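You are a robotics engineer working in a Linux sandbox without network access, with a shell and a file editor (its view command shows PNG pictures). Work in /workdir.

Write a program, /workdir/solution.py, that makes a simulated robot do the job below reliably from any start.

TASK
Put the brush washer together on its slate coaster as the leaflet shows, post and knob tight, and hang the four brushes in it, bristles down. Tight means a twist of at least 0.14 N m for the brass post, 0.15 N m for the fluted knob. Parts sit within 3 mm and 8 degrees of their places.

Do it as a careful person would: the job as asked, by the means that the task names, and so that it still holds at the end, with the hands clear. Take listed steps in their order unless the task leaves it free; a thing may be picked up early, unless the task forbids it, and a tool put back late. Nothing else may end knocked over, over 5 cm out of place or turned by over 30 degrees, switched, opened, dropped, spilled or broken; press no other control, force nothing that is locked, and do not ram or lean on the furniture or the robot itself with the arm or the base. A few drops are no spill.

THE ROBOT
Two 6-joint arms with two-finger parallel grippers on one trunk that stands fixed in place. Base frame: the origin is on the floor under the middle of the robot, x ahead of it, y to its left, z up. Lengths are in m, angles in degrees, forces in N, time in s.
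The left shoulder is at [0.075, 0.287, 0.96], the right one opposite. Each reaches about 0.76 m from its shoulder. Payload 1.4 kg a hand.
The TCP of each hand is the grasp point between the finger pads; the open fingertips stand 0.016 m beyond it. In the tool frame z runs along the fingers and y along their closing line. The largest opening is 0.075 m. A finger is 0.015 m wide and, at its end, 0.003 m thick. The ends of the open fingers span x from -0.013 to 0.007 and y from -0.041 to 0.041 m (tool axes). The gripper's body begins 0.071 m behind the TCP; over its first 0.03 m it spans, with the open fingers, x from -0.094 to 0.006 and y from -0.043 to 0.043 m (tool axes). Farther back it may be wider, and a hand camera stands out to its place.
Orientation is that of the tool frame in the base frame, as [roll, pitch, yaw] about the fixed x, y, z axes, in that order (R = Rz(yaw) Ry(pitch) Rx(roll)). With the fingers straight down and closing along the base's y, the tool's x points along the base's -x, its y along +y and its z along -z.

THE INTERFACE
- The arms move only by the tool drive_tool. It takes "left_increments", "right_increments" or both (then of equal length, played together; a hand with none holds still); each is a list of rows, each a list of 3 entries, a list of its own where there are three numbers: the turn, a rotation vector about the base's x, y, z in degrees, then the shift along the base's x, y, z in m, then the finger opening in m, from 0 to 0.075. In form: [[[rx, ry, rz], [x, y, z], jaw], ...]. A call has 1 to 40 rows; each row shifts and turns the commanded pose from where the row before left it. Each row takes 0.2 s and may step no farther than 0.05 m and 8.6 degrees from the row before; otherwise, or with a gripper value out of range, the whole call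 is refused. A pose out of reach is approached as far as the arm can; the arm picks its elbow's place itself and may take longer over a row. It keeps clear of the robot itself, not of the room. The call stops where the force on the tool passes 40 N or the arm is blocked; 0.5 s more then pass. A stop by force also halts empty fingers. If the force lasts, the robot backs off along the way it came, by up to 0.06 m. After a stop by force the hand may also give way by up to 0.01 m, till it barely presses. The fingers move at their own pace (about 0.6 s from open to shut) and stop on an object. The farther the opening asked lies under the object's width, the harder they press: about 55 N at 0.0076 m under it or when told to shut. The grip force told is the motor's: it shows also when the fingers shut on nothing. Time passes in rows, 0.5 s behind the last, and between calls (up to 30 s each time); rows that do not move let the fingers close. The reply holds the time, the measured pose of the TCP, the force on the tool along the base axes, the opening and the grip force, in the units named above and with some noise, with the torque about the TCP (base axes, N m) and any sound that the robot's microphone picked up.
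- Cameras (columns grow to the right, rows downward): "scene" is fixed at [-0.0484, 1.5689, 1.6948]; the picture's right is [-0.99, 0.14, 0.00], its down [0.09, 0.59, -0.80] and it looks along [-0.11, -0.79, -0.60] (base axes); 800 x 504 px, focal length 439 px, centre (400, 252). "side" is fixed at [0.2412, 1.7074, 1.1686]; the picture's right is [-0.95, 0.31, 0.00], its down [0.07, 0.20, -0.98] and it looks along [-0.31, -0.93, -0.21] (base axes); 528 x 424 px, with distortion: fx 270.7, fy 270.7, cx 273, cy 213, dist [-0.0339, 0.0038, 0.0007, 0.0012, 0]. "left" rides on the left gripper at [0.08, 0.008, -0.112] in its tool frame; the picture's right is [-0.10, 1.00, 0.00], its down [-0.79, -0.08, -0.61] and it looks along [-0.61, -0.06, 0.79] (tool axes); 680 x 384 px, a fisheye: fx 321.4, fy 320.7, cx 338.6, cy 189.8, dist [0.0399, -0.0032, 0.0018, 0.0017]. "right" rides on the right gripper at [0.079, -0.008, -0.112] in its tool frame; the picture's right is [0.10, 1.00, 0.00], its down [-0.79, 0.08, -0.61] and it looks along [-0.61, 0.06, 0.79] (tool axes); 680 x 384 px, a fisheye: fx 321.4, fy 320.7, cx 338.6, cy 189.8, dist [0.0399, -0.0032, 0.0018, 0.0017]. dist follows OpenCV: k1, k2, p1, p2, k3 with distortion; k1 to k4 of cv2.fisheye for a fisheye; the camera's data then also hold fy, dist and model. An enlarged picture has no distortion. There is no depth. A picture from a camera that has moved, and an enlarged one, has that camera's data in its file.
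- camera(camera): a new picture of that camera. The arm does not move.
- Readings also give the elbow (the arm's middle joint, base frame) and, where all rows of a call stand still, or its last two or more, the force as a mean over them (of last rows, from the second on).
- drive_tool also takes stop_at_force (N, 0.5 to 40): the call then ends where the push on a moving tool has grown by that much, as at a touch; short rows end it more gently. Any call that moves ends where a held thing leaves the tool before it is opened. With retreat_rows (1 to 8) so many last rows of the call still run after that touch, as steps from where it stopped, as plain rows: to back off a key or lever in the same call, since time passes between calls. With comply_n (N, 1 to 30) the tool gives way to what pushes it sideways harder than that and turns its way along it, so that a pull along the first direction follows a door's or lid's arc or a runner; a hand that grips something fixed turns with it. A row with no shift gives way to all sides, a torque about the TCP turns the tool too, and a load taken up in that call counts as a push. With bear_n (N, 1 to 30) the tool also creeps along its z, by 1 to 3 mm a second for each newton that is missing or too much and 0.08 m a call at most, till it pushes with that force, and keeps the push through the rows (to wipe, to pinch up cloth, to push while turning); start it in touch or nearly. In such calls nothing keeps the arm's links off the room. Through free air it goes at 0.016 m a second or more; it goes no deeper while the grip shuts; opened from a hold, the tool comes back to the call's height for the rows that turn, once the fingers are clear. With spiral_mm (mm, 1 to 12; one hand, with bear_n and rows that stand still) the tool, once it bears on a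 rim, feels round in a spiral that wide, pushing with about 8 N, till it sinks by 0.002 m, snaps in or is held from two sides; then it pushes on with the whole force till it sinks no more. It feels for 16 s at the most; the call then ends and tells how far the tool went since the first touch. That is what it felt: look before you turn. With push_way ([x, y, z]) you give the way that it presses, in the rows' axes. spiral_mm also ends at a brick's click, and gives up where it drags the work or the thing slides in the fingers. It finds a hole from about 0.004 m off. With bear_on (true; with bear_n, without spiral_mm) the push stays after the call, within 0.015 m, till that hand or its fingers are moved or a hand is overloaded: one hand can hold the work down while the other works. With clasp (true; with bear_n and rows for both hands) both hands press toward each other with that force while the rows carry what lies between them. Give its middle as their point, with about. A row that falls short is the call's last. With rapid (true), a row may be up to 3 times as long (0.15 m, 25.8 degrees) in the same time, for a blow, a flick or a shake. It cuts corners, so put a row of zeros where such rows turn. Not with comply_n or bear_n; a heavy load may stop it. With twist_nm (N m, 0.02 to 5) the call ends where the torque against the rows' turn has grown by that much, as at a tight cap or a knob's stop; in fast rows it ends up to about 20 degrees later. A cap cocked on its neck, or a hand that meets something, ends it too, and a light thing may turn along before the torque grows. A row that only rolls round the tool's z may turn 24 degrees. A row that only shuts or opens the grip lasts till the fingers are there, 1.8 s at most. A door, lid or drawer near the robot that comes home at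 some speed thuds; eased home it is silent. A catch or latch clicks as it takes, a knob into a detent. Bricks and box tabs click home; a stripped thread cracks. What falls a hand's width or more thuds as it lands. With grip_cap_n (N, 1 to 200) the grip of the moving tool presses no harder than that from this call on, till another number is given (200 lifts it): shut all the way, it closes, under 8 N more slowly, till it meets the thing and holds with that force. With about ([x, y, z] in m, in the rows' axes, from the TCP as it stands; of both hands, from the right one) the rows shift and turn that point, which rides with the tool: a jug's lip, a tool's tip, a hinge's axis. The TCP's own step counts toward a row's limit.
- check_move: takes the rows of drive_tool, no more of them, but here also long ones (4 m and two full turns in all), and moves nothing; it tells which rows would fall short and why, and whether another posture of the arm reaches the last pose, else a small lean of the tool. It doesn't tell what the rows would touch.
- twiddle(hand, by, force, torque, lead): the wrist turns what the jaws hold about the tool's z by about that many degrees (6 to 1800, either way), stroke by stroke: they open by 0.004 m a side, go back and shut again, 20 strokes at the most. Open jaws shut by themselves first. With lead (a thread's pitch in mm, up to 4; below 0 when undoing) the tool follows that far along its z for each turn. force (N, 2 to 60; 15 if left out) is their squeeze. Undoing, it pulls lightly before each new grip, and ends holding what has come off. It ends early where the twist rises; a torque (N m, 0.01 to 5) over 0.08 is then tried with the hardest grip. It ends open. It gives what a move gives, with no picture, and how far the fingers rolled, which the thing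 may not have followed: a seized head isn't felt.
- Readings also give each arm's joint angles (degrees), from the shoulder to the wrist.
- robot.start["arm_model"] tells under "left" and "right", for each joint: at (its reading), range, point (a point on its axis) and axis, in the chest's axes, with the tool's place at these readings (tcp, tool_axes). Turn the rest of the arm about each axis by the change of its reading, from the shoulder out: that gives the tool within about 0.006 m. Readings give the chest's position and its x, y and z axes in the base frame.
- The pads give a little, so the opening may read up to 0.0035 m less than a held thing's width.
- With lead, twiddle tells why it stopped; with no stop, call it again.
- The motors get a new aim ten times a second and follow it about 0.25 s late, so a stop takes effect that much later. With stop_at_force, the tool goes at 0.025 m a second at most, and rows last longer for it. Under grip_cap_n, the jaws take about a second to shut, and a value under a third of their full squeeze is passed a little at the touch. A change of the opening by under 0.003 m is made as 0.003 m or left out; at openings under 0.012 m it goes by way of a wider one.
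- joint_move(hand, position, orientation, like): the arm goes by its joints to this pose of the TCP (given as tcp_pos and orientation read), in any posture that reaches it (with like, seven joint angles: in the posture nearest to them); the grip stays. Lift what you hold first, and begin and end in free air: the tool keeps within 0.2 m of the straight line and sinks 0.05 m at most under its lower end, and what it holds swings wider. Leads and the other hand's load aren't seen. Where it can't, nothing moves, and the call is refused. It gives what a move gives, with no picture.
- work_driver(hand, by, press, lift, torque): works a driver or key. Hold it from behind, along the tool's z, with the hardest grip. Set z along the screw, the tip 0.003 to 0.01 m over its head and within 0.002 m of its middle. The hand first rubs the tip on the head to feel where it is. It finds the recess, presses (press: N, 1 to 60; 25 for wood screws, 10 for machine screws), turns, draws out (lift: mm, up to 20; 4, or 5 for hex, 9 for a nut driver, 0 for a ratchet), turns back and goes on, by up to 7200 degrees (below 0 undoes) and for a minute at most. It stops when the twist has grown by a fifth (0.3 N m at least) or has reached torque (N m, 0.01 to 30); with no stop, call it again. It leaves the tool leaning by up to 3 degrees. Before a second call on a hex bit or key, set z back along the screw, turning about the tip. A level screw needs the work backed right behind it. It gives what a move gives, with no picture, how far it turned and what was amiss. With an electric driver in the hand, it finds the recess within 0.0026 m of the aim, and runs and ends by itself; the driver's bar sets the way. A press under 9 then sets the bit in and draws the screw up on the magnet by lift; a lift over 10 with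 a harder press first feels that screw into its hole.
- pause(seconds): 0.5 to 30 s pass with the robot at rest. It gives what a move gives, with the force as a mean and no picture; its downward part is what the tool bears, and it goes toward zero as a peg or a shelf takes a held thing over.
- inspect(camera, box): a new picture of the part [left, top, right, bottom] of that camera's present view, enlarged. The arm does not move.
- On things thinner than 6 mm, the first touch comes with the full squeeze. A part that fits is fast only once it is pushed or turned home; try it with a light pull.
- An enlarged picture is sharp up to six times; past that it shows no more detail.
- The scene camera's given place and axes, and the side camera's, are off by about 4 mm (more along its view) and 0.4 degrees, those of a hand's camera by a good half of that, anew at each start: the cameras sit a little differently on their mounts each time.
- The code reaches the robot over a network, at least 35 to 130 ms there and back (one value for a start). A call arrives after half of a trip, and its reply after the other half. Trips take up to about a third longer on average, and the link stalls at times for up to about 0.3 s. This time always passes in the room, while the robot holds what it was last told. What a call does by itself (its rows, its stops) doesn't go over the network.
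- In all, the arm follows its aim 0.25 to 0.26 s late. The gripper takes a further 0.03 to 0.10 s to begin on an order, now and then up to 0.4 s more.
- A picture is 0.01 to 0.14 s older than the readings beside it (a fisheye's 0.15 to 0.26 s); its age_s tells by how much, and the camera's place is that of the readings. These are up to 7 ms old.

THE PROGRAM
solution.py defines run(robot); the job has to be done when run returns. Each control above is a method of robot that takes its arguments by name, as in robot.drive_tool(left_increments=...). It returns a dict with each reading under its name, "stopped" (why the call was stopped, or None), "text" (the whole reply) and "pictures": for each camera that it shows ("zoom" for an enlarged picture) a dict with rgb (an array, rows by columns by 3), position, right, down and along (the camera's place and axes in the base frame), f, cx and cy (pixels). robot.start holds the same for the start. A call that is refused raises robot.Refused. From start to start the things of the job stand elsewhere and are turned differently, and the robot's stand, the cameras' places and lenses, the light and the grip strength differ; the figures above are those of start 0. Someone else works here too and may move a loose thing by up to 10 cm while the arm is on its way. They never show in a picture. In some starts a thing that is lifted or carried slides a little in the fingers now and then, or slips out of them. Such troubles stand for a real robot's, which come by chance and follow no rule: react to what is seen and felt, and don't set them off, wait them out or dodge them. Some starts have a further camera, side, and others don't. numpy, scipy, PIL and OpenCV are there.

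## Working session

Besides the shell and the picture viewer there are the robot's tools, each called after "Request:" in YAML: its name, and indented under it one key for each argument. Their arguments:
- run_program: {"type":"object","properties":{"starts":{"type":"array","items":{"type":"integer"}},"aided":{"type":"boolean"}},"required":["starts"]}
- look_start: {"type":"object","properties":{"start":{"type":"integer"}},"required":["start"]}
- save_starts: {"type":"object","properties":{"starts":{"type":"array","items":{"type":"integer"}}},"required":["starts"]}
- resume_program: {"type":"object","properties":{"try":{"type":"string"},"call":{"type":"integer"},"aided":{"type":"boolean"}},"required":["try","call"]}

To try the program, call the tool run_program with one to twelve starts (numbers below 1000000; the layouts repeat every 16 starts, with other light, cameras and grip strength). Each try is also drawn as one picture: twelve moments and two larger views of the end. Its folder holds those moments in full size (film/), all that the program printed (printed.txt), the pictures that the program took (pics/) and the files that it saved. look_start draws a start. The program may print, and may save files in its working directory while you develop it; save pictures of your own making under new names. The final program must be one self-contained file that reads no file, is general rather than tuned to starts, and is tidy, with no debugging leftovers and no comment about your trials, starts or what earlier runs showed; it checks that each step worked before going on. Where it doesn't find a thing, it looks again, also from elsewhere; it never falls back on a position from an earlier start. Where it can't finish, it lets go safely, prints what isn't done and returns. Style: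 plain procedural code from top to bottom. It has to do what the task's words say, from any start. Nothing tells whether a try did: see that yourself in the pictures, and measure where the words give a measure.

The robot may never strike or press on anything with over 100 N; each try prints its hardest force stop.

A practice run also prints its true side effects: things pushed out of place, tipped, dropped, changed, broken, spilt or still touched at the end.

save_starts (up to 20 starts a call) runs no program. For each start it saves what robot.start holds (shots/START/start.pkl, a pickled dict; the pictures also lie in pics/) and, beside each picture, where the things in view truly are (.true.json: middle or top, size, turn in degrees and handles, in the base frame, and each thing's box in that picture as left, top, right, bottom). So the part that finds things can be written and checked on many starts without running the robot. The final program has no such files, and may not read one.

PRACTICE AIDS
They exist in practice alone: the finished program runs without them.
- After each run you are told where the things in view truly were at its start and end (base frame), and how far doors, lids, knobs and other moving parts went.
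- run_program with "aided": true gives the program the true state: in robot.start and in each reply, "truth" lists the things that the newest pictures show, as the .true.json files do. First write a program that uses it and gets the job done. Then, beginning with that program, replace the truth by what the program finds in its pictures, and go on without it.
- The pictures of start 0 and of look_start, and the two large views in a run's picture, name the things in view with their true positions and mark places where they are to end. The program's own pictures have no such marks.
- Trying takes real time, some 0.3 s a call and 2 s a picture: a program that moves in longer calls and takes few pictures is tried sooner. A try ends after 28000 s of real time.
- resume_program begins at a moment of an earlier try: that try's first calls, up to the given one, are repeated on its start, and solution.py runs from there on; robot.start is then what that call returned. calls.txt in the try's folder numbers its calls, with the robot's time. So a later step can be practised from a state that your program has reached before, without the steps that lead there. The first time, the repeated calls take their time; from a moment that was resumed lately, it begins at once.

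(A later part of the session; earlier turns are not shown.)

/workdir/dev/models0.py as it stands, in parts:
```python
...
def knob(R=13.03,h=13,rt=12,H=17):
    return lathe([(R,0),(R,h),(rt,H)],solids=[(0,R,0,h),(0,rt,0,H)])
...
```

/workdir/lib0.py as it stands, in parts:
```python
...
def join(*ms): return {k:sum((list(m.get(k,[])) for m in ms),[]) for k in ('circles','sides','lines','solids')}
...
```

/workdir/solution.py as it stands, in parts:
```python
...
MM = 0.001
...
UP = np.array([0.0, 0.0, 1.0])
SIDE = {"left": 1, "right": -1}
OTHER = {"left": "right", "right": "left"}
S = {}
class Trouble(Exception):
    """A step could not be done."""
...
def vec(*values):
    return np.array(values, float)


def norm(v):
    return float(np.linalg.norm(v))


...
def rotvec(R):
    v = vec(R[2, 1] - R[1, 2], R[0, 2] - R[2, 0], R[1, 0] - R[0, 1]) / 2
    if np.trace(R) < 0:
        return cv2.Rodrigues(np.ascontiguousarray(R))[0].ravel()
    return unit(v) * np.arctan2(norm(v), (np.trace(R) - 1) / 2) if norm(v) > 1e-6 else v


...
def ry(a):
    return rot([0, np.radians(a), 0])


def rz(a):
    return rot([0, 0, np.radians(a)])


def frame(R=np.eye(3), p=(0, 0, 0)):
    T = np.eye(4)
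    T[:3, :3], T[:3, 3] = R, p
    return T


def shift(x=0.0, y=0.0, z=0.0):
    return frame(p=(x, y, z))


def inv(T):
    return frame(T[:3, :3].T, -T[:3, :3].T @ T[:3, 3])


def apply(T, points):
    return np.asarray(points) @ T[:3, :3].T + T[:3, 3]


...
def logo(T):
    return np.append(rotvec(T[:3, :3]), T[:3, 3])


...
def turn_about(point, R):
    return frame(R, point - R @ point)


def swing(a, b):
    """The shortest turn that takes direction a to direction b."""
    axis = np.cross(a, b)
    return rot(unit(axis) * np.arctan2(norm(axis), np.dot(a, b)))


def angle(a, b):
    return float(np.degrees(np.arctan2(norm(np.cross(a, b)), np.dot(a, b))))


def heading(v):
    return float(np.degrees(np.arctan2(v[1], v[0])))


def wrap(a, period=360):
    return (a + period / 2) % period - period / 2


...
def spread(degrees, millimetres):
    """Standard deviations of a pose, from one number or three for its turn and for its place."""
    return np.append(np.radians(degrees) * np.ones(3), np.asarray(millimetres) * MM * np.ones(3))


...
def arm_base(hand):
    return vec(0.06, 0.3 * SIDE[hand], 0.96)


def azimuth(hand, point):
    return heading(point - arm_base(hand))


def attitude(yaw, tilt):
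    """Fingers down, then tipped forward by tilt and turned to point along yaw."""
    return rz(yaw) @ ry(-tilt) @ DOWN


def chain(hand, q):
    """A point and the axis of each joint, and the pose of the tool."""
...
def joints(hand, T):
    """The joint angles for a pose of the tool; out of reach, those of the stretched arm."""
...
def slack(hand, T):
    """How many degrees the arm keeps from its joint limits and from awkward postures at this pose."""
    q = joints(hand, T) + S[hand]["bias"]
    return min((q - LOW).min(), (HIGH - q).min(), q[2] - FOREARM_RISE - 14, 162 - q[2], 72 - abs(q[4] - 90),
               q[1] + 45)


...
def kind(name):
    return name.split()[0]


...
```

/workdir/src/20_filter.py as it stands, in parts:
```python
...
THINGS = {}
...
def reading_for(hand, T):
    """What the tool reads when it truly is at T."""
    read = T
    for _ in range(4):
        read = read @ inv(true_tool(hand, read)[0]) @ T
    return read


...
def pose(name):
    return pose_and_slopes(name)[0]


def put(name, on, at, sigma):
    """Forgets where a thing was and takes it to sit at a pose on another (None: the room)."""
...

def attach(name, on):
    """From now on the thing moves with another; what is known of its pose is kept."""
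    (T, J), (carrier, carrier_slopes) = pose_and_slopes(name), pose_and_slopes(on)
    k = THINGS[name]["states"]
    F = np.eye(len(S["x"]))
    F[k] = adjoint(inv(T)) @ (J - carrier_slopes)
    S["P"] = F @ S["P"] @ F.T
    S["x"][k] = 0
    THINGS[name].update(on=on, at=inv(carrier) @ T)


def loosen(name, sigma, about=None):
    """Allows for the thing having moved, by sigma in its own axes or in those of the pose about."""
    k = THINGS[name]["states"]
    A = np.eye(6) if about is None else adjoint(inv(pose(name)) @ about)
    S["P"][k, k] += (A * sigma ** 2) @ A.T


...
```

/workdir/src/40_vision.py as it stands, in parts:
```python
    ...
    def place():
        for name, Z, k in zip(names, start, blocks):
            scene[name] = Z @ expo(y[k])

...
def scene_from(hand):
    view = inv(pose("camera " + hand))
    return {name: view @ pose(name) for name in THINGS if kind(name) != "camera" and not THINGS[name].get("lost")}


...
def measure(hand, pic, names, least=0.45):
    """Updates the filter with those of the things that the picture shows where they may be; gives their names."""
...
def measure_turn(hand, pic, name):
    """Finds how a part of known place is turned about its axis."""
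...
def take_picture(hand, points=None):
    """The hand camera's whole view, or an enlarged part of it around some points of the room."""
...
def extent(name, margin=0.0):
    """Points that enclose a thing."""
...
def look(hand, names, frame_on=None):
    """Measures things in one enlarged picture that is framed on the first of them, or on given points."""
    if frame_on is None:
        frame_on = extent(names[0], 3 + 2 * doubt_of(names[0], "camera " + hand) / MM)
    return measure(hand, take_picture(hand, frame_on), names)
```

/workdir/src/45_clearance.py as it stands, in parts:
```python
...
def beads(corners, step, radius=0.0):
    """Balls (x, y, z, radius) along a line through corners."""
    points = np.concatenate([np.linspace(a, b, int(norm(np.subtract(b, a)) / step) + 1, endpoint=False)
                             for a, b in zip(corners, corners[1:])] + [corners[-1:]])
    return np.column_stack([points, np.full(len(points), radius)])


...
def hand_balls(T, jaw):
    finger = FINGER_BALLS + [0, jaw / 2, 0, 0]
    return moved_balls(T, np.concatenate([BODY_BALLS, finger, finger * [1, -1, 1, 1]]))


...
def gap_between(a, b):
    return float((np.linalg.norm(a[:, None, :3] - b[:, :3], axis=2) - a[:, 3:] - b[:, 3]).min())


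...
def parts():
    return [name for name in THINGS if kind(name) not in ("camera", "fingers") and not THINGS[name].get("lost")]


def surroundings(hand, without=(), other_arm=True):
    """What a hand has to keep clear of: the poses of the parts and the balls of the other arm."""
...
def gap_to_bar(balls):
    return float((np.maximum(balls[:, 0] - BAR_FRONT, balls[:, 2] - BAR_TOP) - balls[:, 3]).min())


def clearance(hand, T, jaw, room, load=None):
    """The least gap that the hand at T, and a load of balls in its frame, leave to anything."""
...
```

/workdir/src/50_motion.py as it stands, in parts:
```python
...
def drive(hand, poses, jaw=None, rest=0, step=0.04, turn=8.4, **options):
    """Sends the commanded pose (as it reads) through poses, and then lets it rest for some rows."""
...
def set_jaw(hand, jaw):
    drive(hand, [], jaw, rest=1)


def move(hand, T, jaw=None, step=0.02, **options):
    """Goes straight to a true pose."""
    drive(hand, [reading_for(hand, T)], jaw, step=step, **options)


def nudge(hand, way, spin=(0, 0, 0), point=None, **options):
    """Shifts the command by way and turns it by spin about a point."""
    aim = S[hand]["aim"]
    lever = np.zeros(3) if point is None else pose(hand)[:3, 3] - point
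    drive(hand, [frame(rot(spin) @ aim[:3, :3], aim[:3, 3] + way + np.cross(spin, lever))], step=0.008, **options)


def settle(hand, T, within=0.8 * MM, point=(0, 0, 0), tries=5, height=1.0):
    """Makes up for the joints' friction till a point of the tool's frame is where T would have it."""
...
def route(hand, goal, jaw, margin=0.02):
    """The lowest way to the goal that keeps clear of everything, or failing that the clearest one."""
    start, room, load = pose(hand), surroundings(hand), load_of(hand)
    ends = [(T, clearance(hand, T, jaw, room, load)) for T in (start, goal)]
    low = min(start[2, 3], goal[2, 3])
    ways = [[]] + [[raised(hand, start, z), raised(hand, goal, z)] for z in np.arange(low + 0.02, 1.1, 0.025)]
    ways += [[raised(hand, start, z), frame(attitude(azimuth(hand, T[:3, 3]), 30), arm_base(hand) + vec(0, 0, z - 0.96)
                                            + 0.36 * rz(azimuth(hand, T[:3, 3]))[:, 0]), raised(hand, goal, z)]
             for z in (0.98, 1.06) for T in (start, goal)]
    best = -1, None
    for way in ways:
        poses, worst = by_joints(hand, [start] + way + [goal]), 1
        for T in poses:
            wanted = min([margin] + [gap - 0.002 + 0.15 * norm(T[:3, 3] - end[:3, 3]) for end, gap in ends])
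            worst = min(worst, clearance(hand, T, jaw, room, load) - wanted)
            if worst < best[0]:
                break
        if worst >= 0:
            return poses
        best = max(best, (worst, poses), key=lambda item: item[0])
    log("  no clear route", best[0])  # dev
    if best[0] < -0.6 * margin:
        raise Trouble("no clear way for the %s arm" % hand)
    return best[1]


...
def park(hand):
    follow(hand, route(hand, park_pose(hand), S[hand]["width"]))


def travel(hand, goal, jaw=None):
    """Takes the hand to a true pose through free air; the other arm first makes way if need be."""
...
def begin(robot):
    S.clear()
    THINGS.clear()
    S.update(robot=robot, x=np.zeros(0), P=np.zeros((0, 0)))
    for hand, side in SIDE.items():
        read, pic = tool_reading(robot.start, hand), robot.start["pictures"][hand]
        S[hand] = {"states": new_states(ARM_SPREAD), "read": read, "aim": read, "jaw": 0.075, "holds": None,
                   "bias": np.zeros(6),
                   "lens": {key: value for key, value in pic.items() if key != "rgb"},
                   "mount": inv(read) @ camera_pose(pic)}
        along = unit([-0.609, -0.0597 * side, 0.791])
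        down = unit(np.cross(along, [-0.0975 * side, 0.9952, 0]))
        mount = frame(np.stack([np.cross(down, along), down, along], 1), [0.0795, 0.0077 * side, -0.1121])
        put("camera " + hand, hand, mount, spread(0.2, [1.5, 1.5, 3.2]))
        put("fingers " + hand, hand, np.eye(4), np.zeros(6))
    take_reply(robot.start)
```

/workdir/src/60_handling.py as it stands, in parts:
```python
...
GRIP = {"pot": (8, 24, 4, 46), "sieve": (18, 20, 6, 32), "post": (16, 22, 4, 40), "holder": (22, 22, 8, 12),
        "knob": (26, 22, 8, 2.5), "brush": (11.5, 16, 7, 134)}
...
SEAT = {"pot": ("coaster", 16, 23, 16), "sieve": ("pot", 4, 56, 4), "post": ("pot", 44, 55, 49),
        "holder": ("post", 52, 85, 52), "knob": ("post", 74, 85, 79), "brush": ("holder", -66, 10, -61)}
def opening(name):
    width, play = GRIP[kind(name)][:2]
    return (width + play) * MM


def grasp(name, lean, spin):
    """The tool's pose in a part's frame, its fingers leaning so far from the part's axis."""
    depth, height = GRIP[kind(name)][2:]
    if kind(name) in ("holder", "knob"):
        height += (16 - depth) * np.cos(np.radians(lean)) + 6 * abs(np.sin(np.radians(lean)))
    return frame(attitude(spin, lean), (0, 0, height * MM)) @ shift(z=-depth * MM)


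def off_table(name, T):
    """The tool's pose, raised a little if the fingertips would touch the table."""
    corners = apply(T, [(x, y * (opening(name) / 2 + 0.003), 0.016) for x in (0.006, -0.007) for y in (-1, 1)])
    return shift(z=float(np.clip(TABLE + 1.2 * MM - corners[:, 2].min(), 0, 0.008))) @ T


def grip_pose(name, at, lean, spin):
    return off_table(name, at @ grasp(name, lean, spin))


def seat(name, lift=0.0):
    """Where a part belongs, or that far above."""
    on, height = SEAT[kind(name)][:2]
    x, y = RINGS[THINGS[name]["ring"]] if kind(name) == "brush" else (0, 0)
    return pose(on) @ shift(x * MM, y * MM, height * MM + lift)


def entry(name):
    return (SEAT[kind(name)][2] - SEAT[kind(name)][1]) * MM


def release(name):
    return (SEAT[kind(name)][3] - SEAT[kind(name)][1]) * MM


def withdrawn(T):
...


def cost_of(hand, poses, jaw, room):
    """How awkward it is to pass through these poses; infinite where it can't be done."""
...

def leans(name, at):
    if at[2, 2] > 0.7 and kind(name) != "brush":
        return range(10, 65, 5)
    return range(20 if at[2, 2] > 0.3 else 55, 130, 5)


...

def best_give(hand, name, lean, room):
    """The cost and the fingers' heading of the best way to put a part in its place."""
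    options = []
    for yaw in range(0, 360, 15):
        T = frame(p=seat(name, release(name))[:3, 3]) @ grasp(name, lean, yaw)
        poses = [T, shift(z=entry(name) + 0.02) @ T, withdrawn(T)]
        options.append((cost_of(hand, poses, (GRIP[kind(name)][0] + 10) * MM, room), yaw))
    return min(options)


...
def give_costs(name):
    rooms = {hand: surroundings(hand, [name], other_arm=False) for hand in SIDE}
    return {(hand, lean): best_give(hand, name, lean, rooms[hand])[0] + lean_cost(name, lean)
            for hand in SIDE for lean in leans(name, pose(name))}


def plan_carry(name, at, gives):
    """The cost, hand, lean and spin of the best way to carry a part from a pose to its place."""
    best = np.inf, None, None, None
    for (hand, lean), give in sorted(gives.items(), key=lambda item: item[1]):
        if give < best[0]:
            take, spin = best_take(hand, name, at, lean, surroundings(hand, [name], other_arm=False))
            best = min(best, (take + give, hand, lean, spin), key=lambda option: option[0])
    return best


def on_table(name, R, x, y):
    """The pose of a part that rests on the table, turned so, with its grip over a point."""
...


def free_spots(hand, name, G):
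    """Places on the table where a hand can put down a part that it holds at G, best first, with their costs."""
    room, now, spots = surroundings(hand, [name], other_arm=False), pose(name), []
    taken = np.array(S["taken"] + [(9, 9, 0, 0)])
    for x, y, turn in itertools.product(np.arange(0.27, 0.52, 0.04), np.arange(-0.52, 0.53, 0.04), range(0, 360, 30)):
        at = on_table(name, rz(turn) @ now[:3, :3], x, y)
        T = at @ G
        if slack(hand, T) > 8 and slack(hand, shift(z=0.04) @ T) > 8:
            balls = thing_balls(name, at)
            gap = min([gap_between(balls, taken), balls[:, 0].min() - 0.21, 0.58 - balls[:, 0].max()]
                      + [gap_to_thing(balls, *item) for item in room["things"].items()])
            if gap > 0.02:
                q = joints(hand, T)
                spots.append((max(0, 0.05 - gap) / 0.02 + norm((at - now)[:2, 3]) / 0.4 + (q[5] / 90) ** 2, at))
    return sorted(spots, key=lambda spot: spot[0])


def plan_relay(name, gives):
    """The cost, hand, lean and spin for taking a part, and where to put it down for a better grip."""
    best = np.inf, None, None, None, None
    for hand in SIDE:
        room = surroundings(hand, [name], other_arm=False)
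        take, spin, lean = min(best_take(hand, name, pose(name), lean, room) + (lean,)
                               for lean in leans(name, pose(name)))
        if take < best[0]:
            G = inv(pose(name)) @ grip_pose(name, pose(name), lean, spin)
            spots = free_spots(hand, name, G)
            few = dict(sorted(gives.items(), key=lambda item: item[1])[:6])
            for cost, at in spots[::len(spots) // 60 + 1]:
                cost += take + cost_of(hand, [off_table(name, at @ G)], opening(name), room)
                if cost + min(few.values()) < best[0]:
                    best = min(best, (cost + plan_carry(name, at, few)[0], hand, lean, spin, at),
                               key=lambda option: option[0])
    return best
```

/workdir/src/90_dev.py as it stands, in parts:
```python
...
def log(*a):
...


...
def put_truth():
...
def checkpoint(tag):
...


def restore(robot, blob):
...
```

```bash
cd /workdir && python3 - <<'E'
def sub(f, a, b, n=1):
    s=open(f).read(); assert a in s, (f, a); open(f,'w').write(s.replace(a,b,n))
f='src/60_handling.py'
sub(f,'''def best_give(hand, name, lean, room):
    """The cost and the fingers' heading of the best way to put a part in its place."""
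    options = []
    for yaw in range(0, 360, 15):
        T = frame(p=seat(name, release(name))[:3, 3]) @ grasp(name, lean, yaw)
        poses = [T, shift(z=entry(name) + 0.02) @ T, withdrawn(T)]
        options.append((cost_of(hand, poses, (GRIP[kind(name)][0] + 10) * MM, room), yaw))
    return min(options)
''','''def best_give(hand, name, G, room):
    """The cost of the best way to put a part in its place when it is held at G, and the pose above that place."""
    options = []
    for yaw in range(0, 360, 15):
        T = frame(rz(yaw), seat(name, release(name))[:3, 3]) @ G
        poses = [T, shift(z=entry(name) - release(name) + 0.02) @ T, withdrawn(T)]
        options.append((cost_of(hand, poses, (GRIP[kind(name)][0] + 10) * MM, room), poses[1]))
    return min(options, key=cost)
''')
sub(f,'best_give(hand, name, lean, rooms[hand])','best_give(hand, name, grasp(name, lean, 0), rooms[hand])')
sub(f,'def leans(','''def cost(option):
    return option[0]


def leans(''')
s=open(f).read()
s=s.replace('key=lambda option: option[0]','key=cost').replace('key=lambda spot: spot[0]','key=cost')
s=s.replace('''            for cost, at in spots[::len(spots) // 60 + 1]:
                cost += take + cost_of(hand, [off_table(name, at @ G)], opening(name), room)
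                if cost + min(few.values()) < best[0]:
                    best = min(best, (cost + plan_carry(name, at, few)[0], hand, lean, spin, at),
                               key=cost)''','''            for total, at in spots[::len(spots) // 60 + 1]:
                total += take + cost_of(hand, [off_table(name, at @ G)], opening(name), room)
                if total + min(few.values()) < best[0]:
                    best = min(best, (total + plan_carry(name, at, few)[0], hand, lean, spin, at), key=cost)''')
s=s.replace('''def free_spots(hand, name, G):''','''def free_spots(hand, name, R, G):''').replace('rz(turn) @ now[:3, :3], x, y','rz(turn) @ R, x, y').replace('free_spots(hand, name, G)','free_spots(hand, name, pose(name)[:3, :3], G)')
open(f,'w').write(s)
sub('src/50_motion.py','key=lambda item: item[0]','key=cost')
sub('src/50_motion.py','S.update(robot=robot, ','S.update(robot=robot, taken=[], ')
sub('src/20_filter.py','''def attach(name, on):''','''def lost(name):
    return name in THINGS and (THINGS[name].get("lost", False) or lost(THINGS[name]["on"]))


def attach(name, on):''')
sub('src/40_vision.py','not THINGS[name].get("lost")','not lost(name)')
sub('src/45_clearance.py','not THINGS[name].get("lost")','not lost(name)')
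E
cat > src/62_placing.py <<'E'


# ---------------------------------------------------------------- taking and placing parts

def in_hand(hand, name):
    """Takes a part to be gripped, and so to lie midway between the pads."""
    THINGS[name]["resting"] = pose(name)[:3, :3]
    attach(name, hand)
    at = THINGS[name]["at"]
    point = apply(at, inv(at)[2, 3] * UP)
    at = shift(y=-point[1]) @ turn_about(point, swing(at[:3, 2], at[:3, 2] * [1, 0, 1])) @ at
    put(name, hand, at, np.zeros(6))
    loosen(name, spread([0.5, 1.5, 0.5], [1.2, 0.3, 1.2]), pose(hand))
    S[hand]["holds"] = name


def gripping(hand, name):
    return -5 < S[hand]["width"] / MM - GRIP[kind(name)][0] < 3


def check_hold(hand, name):
    """Measures how a part sits in the fingers, where it may have slid."""
    for slide in (1, 3):
        loosen(name, slide * spread([0.15, 3, 0.15], [2, 0, 2]), pose(hand))
        if gripping(hand, name) and look(hand, [name]):
            return
    raise Trouble("the %s is not in the hand as it should be" % name)


def confirm(hand, name):
    """Makes sure that a part is still where it was."""
    before = pose(name)
    if not look(hand, [name]):
        THINGS[name]["lost"] = True
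        raise Trouble("the %s is not where it was" % name)
    if norm((pose(name) - before)[:3, 3]) > 0.025:
        raise Trouble("the %s has moved" % name)


def pick(hand, name, lean, spin):
    travel(hand, grip_pose(name, pose(name), lean, spin) @ shift(z=-0.06), opening(name))
    confirm(hand, name)
    move(hand, grip_pose(name, pose(name), lean, spin) @ shift(z=-0.014))
    confirm(hand, name)
    settle(hand, grip_pose(name, pose(name), lean, spin), 1.2 * MM)
    set_jaw(hand, 0)
    log("gripped", name, S[hand]["width"], logo(inv(grip_pose(name, pose(name), lean, spin)) @ pose(hand)) * ([57.3] * 3 + [1000] * 3))  # dev
    if not gripping(hand, name):
        set_jaw(hand, opening(name))
        THINGS[name]["lost"] = True
        raise Trouble("the fingers missed the " + name)
    in_hand(hand, name)
    move(hand, shift(z=0.04) @ pose(hand), step=0.012)
    check_hold(hand, name)


def let_go(hand, name, on):
    set_jaw(hand, (GRIP[kind(name)][0] + 10) * MM)
    S[hand]["holds"] = None
    attach(name, on)
    loosen(name, spread(1, 1.0))
    move(hand, withdrawn(pose(hand)))


def set_down(hand, name, at):
    """Puts a held part on the table."""
    def over(height):
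        return shift(z=height) @ off_table(name, at @ inv(pose(name)) @ pose(hand))

    travel(hand, over(0.035))
    check_hold(hand, name)
    move(hand, over(0.01))
    for height in (0.003, -0.001, -0.003):
        nudge(hand, (over(height) - pose(hand))[:3, 3], rotvec(over(0)[:3, :3] @ pose(hand)[:3, :3].T))
    drive(hand, [], (GRIP[kind(name)][0] + 4) * MM, rest=6)
    let_go(hand, name, None)
    put(name, None, on_table(name, at[:3, :3], *apply(pose(name), GRIP[kind(name)][3] * MM * UP)[:2]), spread(2.5, 3))
    confirm(hand, name)


def fetch(name):
    """Takes a part in a grip that will do for putting it in its place, by way of the table if need be."""
    for _ in range(3):
        gives = give_costs(name)
        direct = plan_carry(name, pose(name), gives)
        relay = plan_relay(name, gives) if cost(direct) > 4 else direct
        log("plan", name, direct, relay[:4])  # dev
        if cost(min(direct, relay, key=cost)) == np.inf:
            break
        if cost(direct) <= cost(relay):
            pick(direct[1], name, *direct[2:])
            return direct[1]
        pick(relay[1], name, *relay[2:4])
        set_down(relay[1], name, relay[4])
    raise Trouble("no way to carry the " + name)


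def view_pose(point, yaw, tilt, distance):
    """The tool's pose from which its camera sees a point over the fingertips."""
    R = attitude(yaw, tilt)
    return frame(R, point - R @ (vec(0.08, 0, -0.112) + distance * ry(-24)[:, 2]))


def watch(hand, point):
    """Brings a hand to where its camera has a clear view of a point."""
    room, options = surroundings(hand), []
    for turn, tilt, distance in itertools.product(range(-80, 81, 20), (0, 15, 30, 45), (0.26, 0.32, 0.4, 0.5)):
        T = view_pose(point, azimuth(hand, point) + turn, tilt, distance)
        if slack(hand, T) > 8 and clearance(hand, T, 0.075, room) > 0.035:
            sight = beads([apply(T, vec(0.08, 0, -0.112)), point], 0.02)
            blocked = max(0, 0.04 - gap_between(sight, room["arm"]))
            options.append((distance / 0.1 + blocked / 0.008 + (turn / 60) ** 2 + ((tilt - 30) / 30) ** 2, T))
    if not options:
        raise Trouble("no view for the %s hand" % hand)
    travel(hand, min(options, key=cost)[1], 0.075)


def stack(name):
    """The parts that a part comes to sit on, from the top down."""
    below = SEAT[kind(name)][0]
    return [below] + (stack(below) if below in SEAT else [])


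def look_at_joint(eye, name):
    """Measures a part together with what it goes on; tells whether both were seen."""
    below = [part for part in stack(name) if part != "post" or name == "holder"][:2]
    seen = look(eye, [name] + below, np.concatenate([extent(part, 3) for part in (name, below[below[0] == "post"])]))
    return name in seen and len(seen) > 1


def miss(name):
    """How far a part is from its place: sideways, upward and in degrees."""
    off = inv(seat(name)) @ pose(name)
    return norm(off[:2, 3]), off[2, 3], angle(off[:3, 2], UP)


def step_to(hand, name, lift):
    """Moves a held part upright over its place, to so far above it."""
    now, goal = pose(name), seat(name, lift)
    spin = rotvec(swing(now[:3, 2], goal[:3, 2]))
    nudge(hand, (goal - now)[:3, 3], spin * (norm(spin) > np.radians(0.5)), now[:3, 3])
    off = inv(seat(name)) @ pose(name)  # dev
    log("   step", "%.1f" % (lift / MM), off[:3, 3] / MM, "%.1f" % miss(name)[2], "lag", (S[hand]["aim"] - S[hand]["read"])[:3, 3] / MM, S["reply"][hand + "_ft_force"])  # dev


def line_up(hand, eye, name):
    """Brings a held part to just over where it enters."""
    within = (1.5 if kind(name) in ("brush", "pot") else 0.8) * MM
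    for lifts in ((0.012, 0.008), (0.005, 0.003), (0.002,), (0.002,), (0.002,), ()):
        if not look_at_joint(eye, name):
            THINGS["coaster"]["lost"] = not look(eye, stack(name)[:-3:-1])
            raise Trouble("the %s and its place are not both in sight" % name)
        if len(lifts) < 2 and miss(name)[0] < within:
            return
        for lift in lifts:
            step_to(hand, name, entry(name) + lift)


def lower(hand, eye, name):
    """Lets a part down into its place; tells whether it went in."""
    lifts = np.linspace(entry(name) - 0.003, release(name) - 0.001, 2 + int((entry(name) - release(name)) / 0.015))
    for count, lift in enumerate([*lifts, lifts[-1]]):
        step_to(hand, name, lift)
        if miss(name)[1] > lift + 0.007:
            break
        if kind(name) == "brush" and count % 2:
            look_at_joint(eye, name)
    loosen(name, spread(0.5, 1.5))
    return look_at_joint(eye, name) and miss(name)[1] < release(name) + (0.006 if kind(name) == "brush" else 0.0025)


def take_as_seated(name, lift=0.0):
    on, height = SEAT[kind(name)][:2]
    turn = heading((inv(pose(on)) @ pose(name))[:3, 0])
    play = {"pot": 0.8, "sieve": 0.4, "holder": 0.4, "brush": 1.0}.get(kind(name), 0.1)
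    put(name, on, inv(pose(on)) @ seat(name, lift) @ frame(rz(turn)),
        spread([0.2, 0.2, 2 * (name in ("holder", "post"))], [play, play, 0.2 + lift / MM / 4]))


def put_in(hand, name):
    """Puts a held part in its place, or on its thread."""
    awkward, over = best_give(hand, name, inv(pose(name)) @ pose(hand), surroundings(hand, [name], other_arm=False))
    if awkward == np.inf:
        raise Trouble("the %s can't be put in with this grip" % name)
    travel(hand, over)
    check_hold(hand, name)
    eye = OTHER[hand] if kind(name) == "brush" else hand
    if eye != hand:
        watch(eye, seat(name, entry(name) + 0.02)[:3, 3])
    for _ in range(3):
        line_up(hand, eye, name)
        if lower(hand, eye, name):
            break
        step_to(hand, name, entry(name) + 0.015)
        check_hold(hand, name)
    else:
        raise Trouble("the %s does not go in" % name)
    let_go(hand, name, SEAT[kind(name)][0])
    lift = release(name) * (name in THREADED)
    THINGS[name]["at"] = THINGS[name]["at"] @ shift(z=lift - miss(name)[1])
    seen = look_at_joint(eye, name)
    log("placed", name, seen, miss(name))  # dev
    if not seen or miss(name)[0] > 0.006 or miss(name)[1] > lift + 0.0025 or miss(name)[2] > 7:
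        attach(name, None)
        THINGS[name]["lost"] = not seen
        raise Trouble("the %s does not sit in its place" % name)
    take_as_seated(name, lift)


def choose_ring(name):
    """Gives a brush the free ring that would be hardest to get at once the others are taken."""
    free = [ring for ring in range(4) if ring not in [thing.get("ring") for other, thing in THINGS.items()
                                                      if other != name and thing["on"] == "holder"]]
    hand = min(SIDE, key=lambda side: norm(pose(name)[:3, 3] - arm_base(side)))
    room, places, hardness = surroundings(hand, [name], other_arm=False), {}, {}
    for ring in free:
        THINGS[name]["ring"] = ring
        places["brush in %d" % ring] = seat(name)
    for ring in free:
        THINGS[name]["ring"] = ring
        things = {**room["things"], **{key: at for key, at in places.items() if key != "brush in %d" % ring}}
        hardness[ring] = sum(min(9, cost(best_give(hand, name, grasp(name, lean, 0), dict(room, things=things))))
                             for lean in (65, 85))
    THINGS[name]["ring"] = max(free, key=hardness.get)
    log("rings", hardness)  # dev
E
cat > src/70_screwing.py <<'E'


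# ---------------------------------------------------------------- screwing

THREADED = ("post", "knob")
PITCH = 1.25 * MM
GIVE = vec(0.72, 0.8, 0.9, 6.1, 6.1, 5.9)
LIGHT, FIRM = 2.5, 19.0


def wrench(name, lean, yaw):
    """The tool's pose for turning a part that stands on its thread."""
    return frame(p=pose(name)[:3, 3] - 3 * MM * (name == "knob") * UP) @ grasp(name, lean, yaw)


def turning_jaw(name):
    return (GRIP[name][0] + 15) * MM


def pressing(hand, T, push):
    """The command that makes the soft joints (GIVE: degrees per N m) push straight down with the tool at T."""
    read = reading_for(hand, T)
    q = joints(hand, read)
    points, axes, nominal = chain(hand, q)
    torques = (np.cross(apply(nominal, 0.005 * UP) - points, -push * UP) * axes).sum(1)
    return chain(hand, q + GIVE * torques)[2] @ inv(nominal) @ read


def can_turn(hand, name, T, push, room):
    if slack(hand, T) < 6 or clearance(hand, T, turning_jaw(name), room) < 0.004:
        return False
    command = pressing(hand, T, push)
    return slack(hand, command) > 6 and gap_to_bar(hand_balls(command, 0.03)) > 0.003


def plan_strokes(name, push, span):
    """The hand, its lean, and the headings between which it can turn a part over up to span degrees."""
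    options = []
    for hand, lean in itertools.product(SIDE, (0, 10, 20, 30, 40)):
        room = surroundings(hand, [name], other_arm=False)
        middle = azimuth(hand, pose(name)[:3, 3])
        yaws = np.array([yaw for yaw in middle + np.arange(-100, 101, 10)
                         if can_turn(hand, name, wrench(name, lean, yaw), push, room)])
        run = max(np.split(yaws, np.flatnonzero(np.diff(yaws) > 11) + 1), key=len)
        if len(run) > 4:
            width = min(span, run[-1] - run[0])
            centre = np.clip(middle, run[0] + width / 2, run[-1] - width / 2)
            near = norm((pose(hand) - pose(name))[:3, 3]) < 0.12
            options.append((abs(lean - 12) - width - 15 * near, hand, lean, centre - width / 2, centre + width / 2))
    if not options:
        raise Trouble("no way to turn the " + name)
    log("strokes", min(options))  # dev
    return min(options)[1:]


def yaw_of(hand):
    return heading(pose(hand)[:3, 1]) - 90


def sweep(hand, name, lean, start, end, step, push=0.0, **options):
    """Swings the hand round the part's axis."""
    yaws = np.linspace(start, end, int(abs(end - start) / step) + 2)[1:]
    drive(hand, [pressing(hand, wrench(name, lean, yaw), push) for yaw in yaws], turn=step + 0.3, step=0.05, **options)


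def look_at_thread(hand, name):
    """Measures a part on its thread; the holder may have turned with the knob."""
    names = [name, "pot", "coaster"]
    pic = take_picture(hand, np.concatenate([extent(part, 3) for part in names[:2]]))
    seen = measure(hand, pic, names)
    if name not in seen or len(seen) < 2:
        THINGS["coaster"]["lost"] = True
        raise Trouble("the %s is out of sight" % name)
    if name == "knob":
        measure_turn(hand, pic, "holder")


def approach_thread(hand, name, lean, yaw):
    for side in SIDE:
        if norm((pose(side) - wrench(name, lean, yaw))[:3, 3]) < 0.02:
            move(side, withdrawn(pose(side)))
    travel(hand, shift(z=0.005) @ withdrawn(wrench(name, lean, yaw)), turning_jaw(name))
    look_at_thread(hand, name)
    move(hand, wrench(name, lean, yaw) @ shift(z=-0.008))


def stroke(hand, name, lean, low, high, push):
    """Grips the part near the heading high and turns it toward low; gives the turn and the twist that was felt."""
    spare = (high - heading(pose(name)[:3, 0]) + 38) % 60 - 8
    start = high - (spare if name == "post" and high - spare - low > 40 else 0)
    sweep(hand, name, lean, start + wrap(yaw_of(hand) - start + 90) - 90, start, 20, rapid=True, rest=1)
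    look_at_thread(hand, name)
    settle(hand, wrench(name, lean, start), 1.3 * MM, height=2, tries=3)
    set_jaw(hand, 0)
    yaw, twists = start, []
    try:
        if not gripping(hand, name):
            raise Trouble("the fingers missed the " + name)
        drive(hand, [pressing(hand, wrench(name, lean, start), push * k / 4) for k in range(1, 5)][3 * (push == LIGHT):], step=0.012)
        for end in np.linspace(start, low, 2 if push == LIGHT else 6)[1:]:
            sweep(hand, name, lean, yaw, end, 8 if push == LIGHT else 5, push)
            yaw = end
            twists.append(S["reply"][hand + "_wrist_torque"][2])
    finally:
        if push > LIGHT:
            drive(hand, [pressing(hand, wrench(name, lean, yaw), push * k / 4) for k in (3, 2, 1, 0)], step=0.012)
        set_jaw(hand, turning_jaw(name))
    turn = (start - yaw_of(hand) + 30) % 360 - 30
    sunk = min(max(miss(name)[1], 0), turn / 360 * PITCH)
    THINGS[name]["at"] = THINGS[name]["at"] @ frame(rz(-turn), (0, 0, -sunk))
    loosen(name, spread([0, 0, 4 * (name == "post")], [0, 0, 0.25]))
    loosen("pot", spread([0.05, 0.05, 0], [0.5, 0.5, 0.02]))
    loosen("coaster", spread(0, [0.3, 0.3, 0]))
    log("   stroke %.0f" % turn, "push", push, "twist", twists, "h %.2f" % (miss(name)[1] / MM), dev_turns())  # dev
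    return turn, float(np.mean(twists[-3:]))


def screw_home(name):
    """Runs a part down its thread, then tightens it while pressing the pot into the coaster so that it holds."""
    hand, lean, low, high = plan_strokes(name, LIGHT, 190)
    approach_thread(hand, name, lean, high)
    left = (miss(name)[1] / PITCH + 0.15) * 360
    while left > 0 or miss(name)[1] > 0.5 * MM:
        if left < -3 * 360:
            raise Trouble("the %s does not go down its thread" % name)
        left -= max(20, stroke(hand, name, lean, low, high, LIGHT)[0])
    checkpoint(name + "down")  # dev
    hand, lean, low, high = plan_strokes(name, FIRM, 130)
    approach_thread(hand, name, lean, high)
    if not any(stroke(hand, name, lean, low, high, FIRM)[1] > 0.27 for _ in range(6)):
        raise Trouble("the %s does not get tight" % name)
    move(hand, withdrawn(pose(hand)))
    look_at_thread(hand, name)
    if miss(name)[1] > 0.0015:
        raise Trouble("the %s is tight before it is down" % name)
    take_as_seated(name)
E
cat >> src/90_dev.py <<'E'


def dev_turns():
    t = {w: [x for x in S["reply"].get("truth", []) if w in x["name"]] for w in ("knob", "holder", "brass", "pot", "coaster")}
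    return " ".join("%s %.0f/%d/%.0f" % (w, v[0]["yaw"], v[0]["tilt"], v[0]["foot_top_z"][0] / MM) for w, v in t.items() if v)
E
cat > dev/x2.py <<'E'
def dev_survey():
    for h in SIDE:
        for az, tilt in ((-25, 5), (15, 15)):
            az = az * SIDE[h]
            T = frame(attitude(az, tilt), arm_base(h) + rz(az)[:, 0] * 0.33 + vec(0, 0, 0.0))
            travel(h, T)
            pic = take_picture(h)
            measure(h, pic, ["fingers " + h])
            measure(h, pic, [n for n in parts() if n != "block"])
        measure(h, take_picture(h, apply(pose(h), [[0, .045, .01], [0, -.045, .01]])), ["fingers " + h])
def run(robot):
    begin(robot); put_truth()
    S["taken"] = [(*apply(pose(b), [0, 0, .085]), 0.045) for b in THINGS if kind(b) == "brush"]
    dev_survey()
    for name in ["pot", "sieve", "post", "holder", "knob"] + ["brush %d" % i for i in range(4)]:
        if kind(name) == "brush":
            choose_ring(name)
        put_in(fetch(name), name)
        checkpoint(name.replace(" ", ""))
        if name in THREADED:
            screw_home(name)
            checkpoint(name + "tight")
    for hand in SIDE:
        park(hand)
E
cat > dev/x3.py <<'E'
def run(robot):
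    restore(robot, BLOB)
    S["taken"] = [(*apply(pose(b), [0, 0, .085]), 0.045) for b in THINGS if kind(b) == "brush"]
    for h in SIDE: S[h].setdefault("bias", np.zeros(6))
    set_jaw("left", 0.031); S["left"]["holds"] = None
    take_as_seated("post")
    screw_home("post")
    checkpoint("posttight")
    for name in ["holder", "knob"] + ["brush %d" % i for i in range(4)]:
        if kind(name) == "brush":
            choose_ring(name)
        put_in(fetch(name), name)
        checkpoint(name.replace(" ", ""))
        if name in THREADED:
            screw_home(name)
            checkpoint(name + "tight")
    for hand in SIDE:
        park(hand)
E
python3 build.py dev/x3.py runs/010_start4/ck_t5.pkl; python3 -m pyflakes solution.py 2>/dev/null | head
```

```text
(no output)
```

Request:
resume_program:
  try: "010_start4"
  call: 250
  aided: true

```text
start 4: the program crashed; ended at 380 s after 97 calls; force stops 0; side effects: none; picture: runs/018_start4/film.png
truly, at the start (base frame, m): slate coaster middle [0.385, 0.06, 0.751], turned -43.0 degrees; steel rinsing pot middle [0.331, 0.241, 0.768], turned 101.0 degrees; sieve plate middle [0.472, 0.268, 0.76], turned 76.0 degrees; brush holder middle [0.361, 0.384, 0.751], turned 165.0 degrees; wash brush middle [0.554, -0.111, 0.76], turned -92.0 degrees; wash brush middle [0.552, -0.154, 0.76], turned -92.0 degrees; wash brush middle [0.55, -0.198, 0.76], turned -92.0 degrees; wash brush middle [0.548, -0.242, 0.76], turned -92.0 degrees; brass post middle [0.522, 0.371, 0.788], turned -130.0 degrees; fluted knob middle [0.601, -0.001, 0.749], turned 171.0 degrees; post block middle [0.522, 0.371, 0.752], turned -130.0 degrees; brush rest middle [0.551, -0.176, 0.751], turned -2.0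 degrees
truly, at the end (base frame, m): slate coaster middle [0.385, 0.059, 0.751], turned -44.0 degrees; steel rinsing pot middle [0.385, 0.059, 0.784], turned -32.0 degrees; sieve plate middle [0.385, 0.059, 0.78], turned -82.0 degrees; brush holder middle [0.385, 0.06, 0.863], turned 120.0 degrees; wash brush middle [0.554, -0.111, 0.76], turned -92.0 degrees; wash brush middle [0.552, -0.154, 0.76], turned -92.0 degrees; wash brush middle [0.55, -0.198, 0.76], turned -92.0 degrees; wash brush middle [0.548, -0.242, 0.76], turned -92.0 degrees; brass post middle [0.385, 0.059, 0.842], turned 81.0 degrees; fluted knob middle [0.385, 0.059, 0.891], turned -164.0 degrees; brush rest middle [0.551, -0.176, 0.751], turned -2.0 degrees; post block middle [0.515, 0.37, 0.752], turned -130.0 degrees; leaflet middle [0.717, 0.271, 0.873], turned -91.0 degrees
Traceback (most recent call last):
  File "solution.py", line 1600, in run
    screw_home(name)
    ~~~~~~~~~~^^^^^^
  File "solution.py", line 1484, in screw_home
    approach_thread(hand, name, lean, high)
    ~~~~~~~~~~~~~~~^^^^^^^^^^^^^^^^^^^^^^^^
  File "solution.py", line 1445, in approach_thread
    travel(hand, shift(z=0.005) @ withdrawn(wrench(name, lean, yaw)), turning_jaw(name))
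    ~~~~~~^^^^^^^^^^^^^^^^^^^^^^^^^^^^^^^^^^^^^^^^^^^^^^^^^^^^^^^^^^^^^^^^^^^^^^^^^^^^^^
  File "solution.py", line 958, in travel
    follow(hand, route(hand, goal, width), jaw)
    ~~~~~~^^^^^^^^^^^^^^^^^^^^^^^^^^^^^^^^^^^^^
  File "solution.py", line 942, in follow
    drive(hand, [reading_for(hand, T) for T in poses], jaw, rest=1, step=0.05)
    ~~~~~^^^^^^^^^^^^^^^^^^^^^^^^^^^^^^^^^^^^^^^^^^^^^^^^^^^^^^^^^^^^^^^^^^^^^
  File "solution.py", line 861, in drive
    raise Trouble("a pose was out of reach of the %s arm" % hand)
<run_path>.Trouble: a pose was out of reach of the right arm
```

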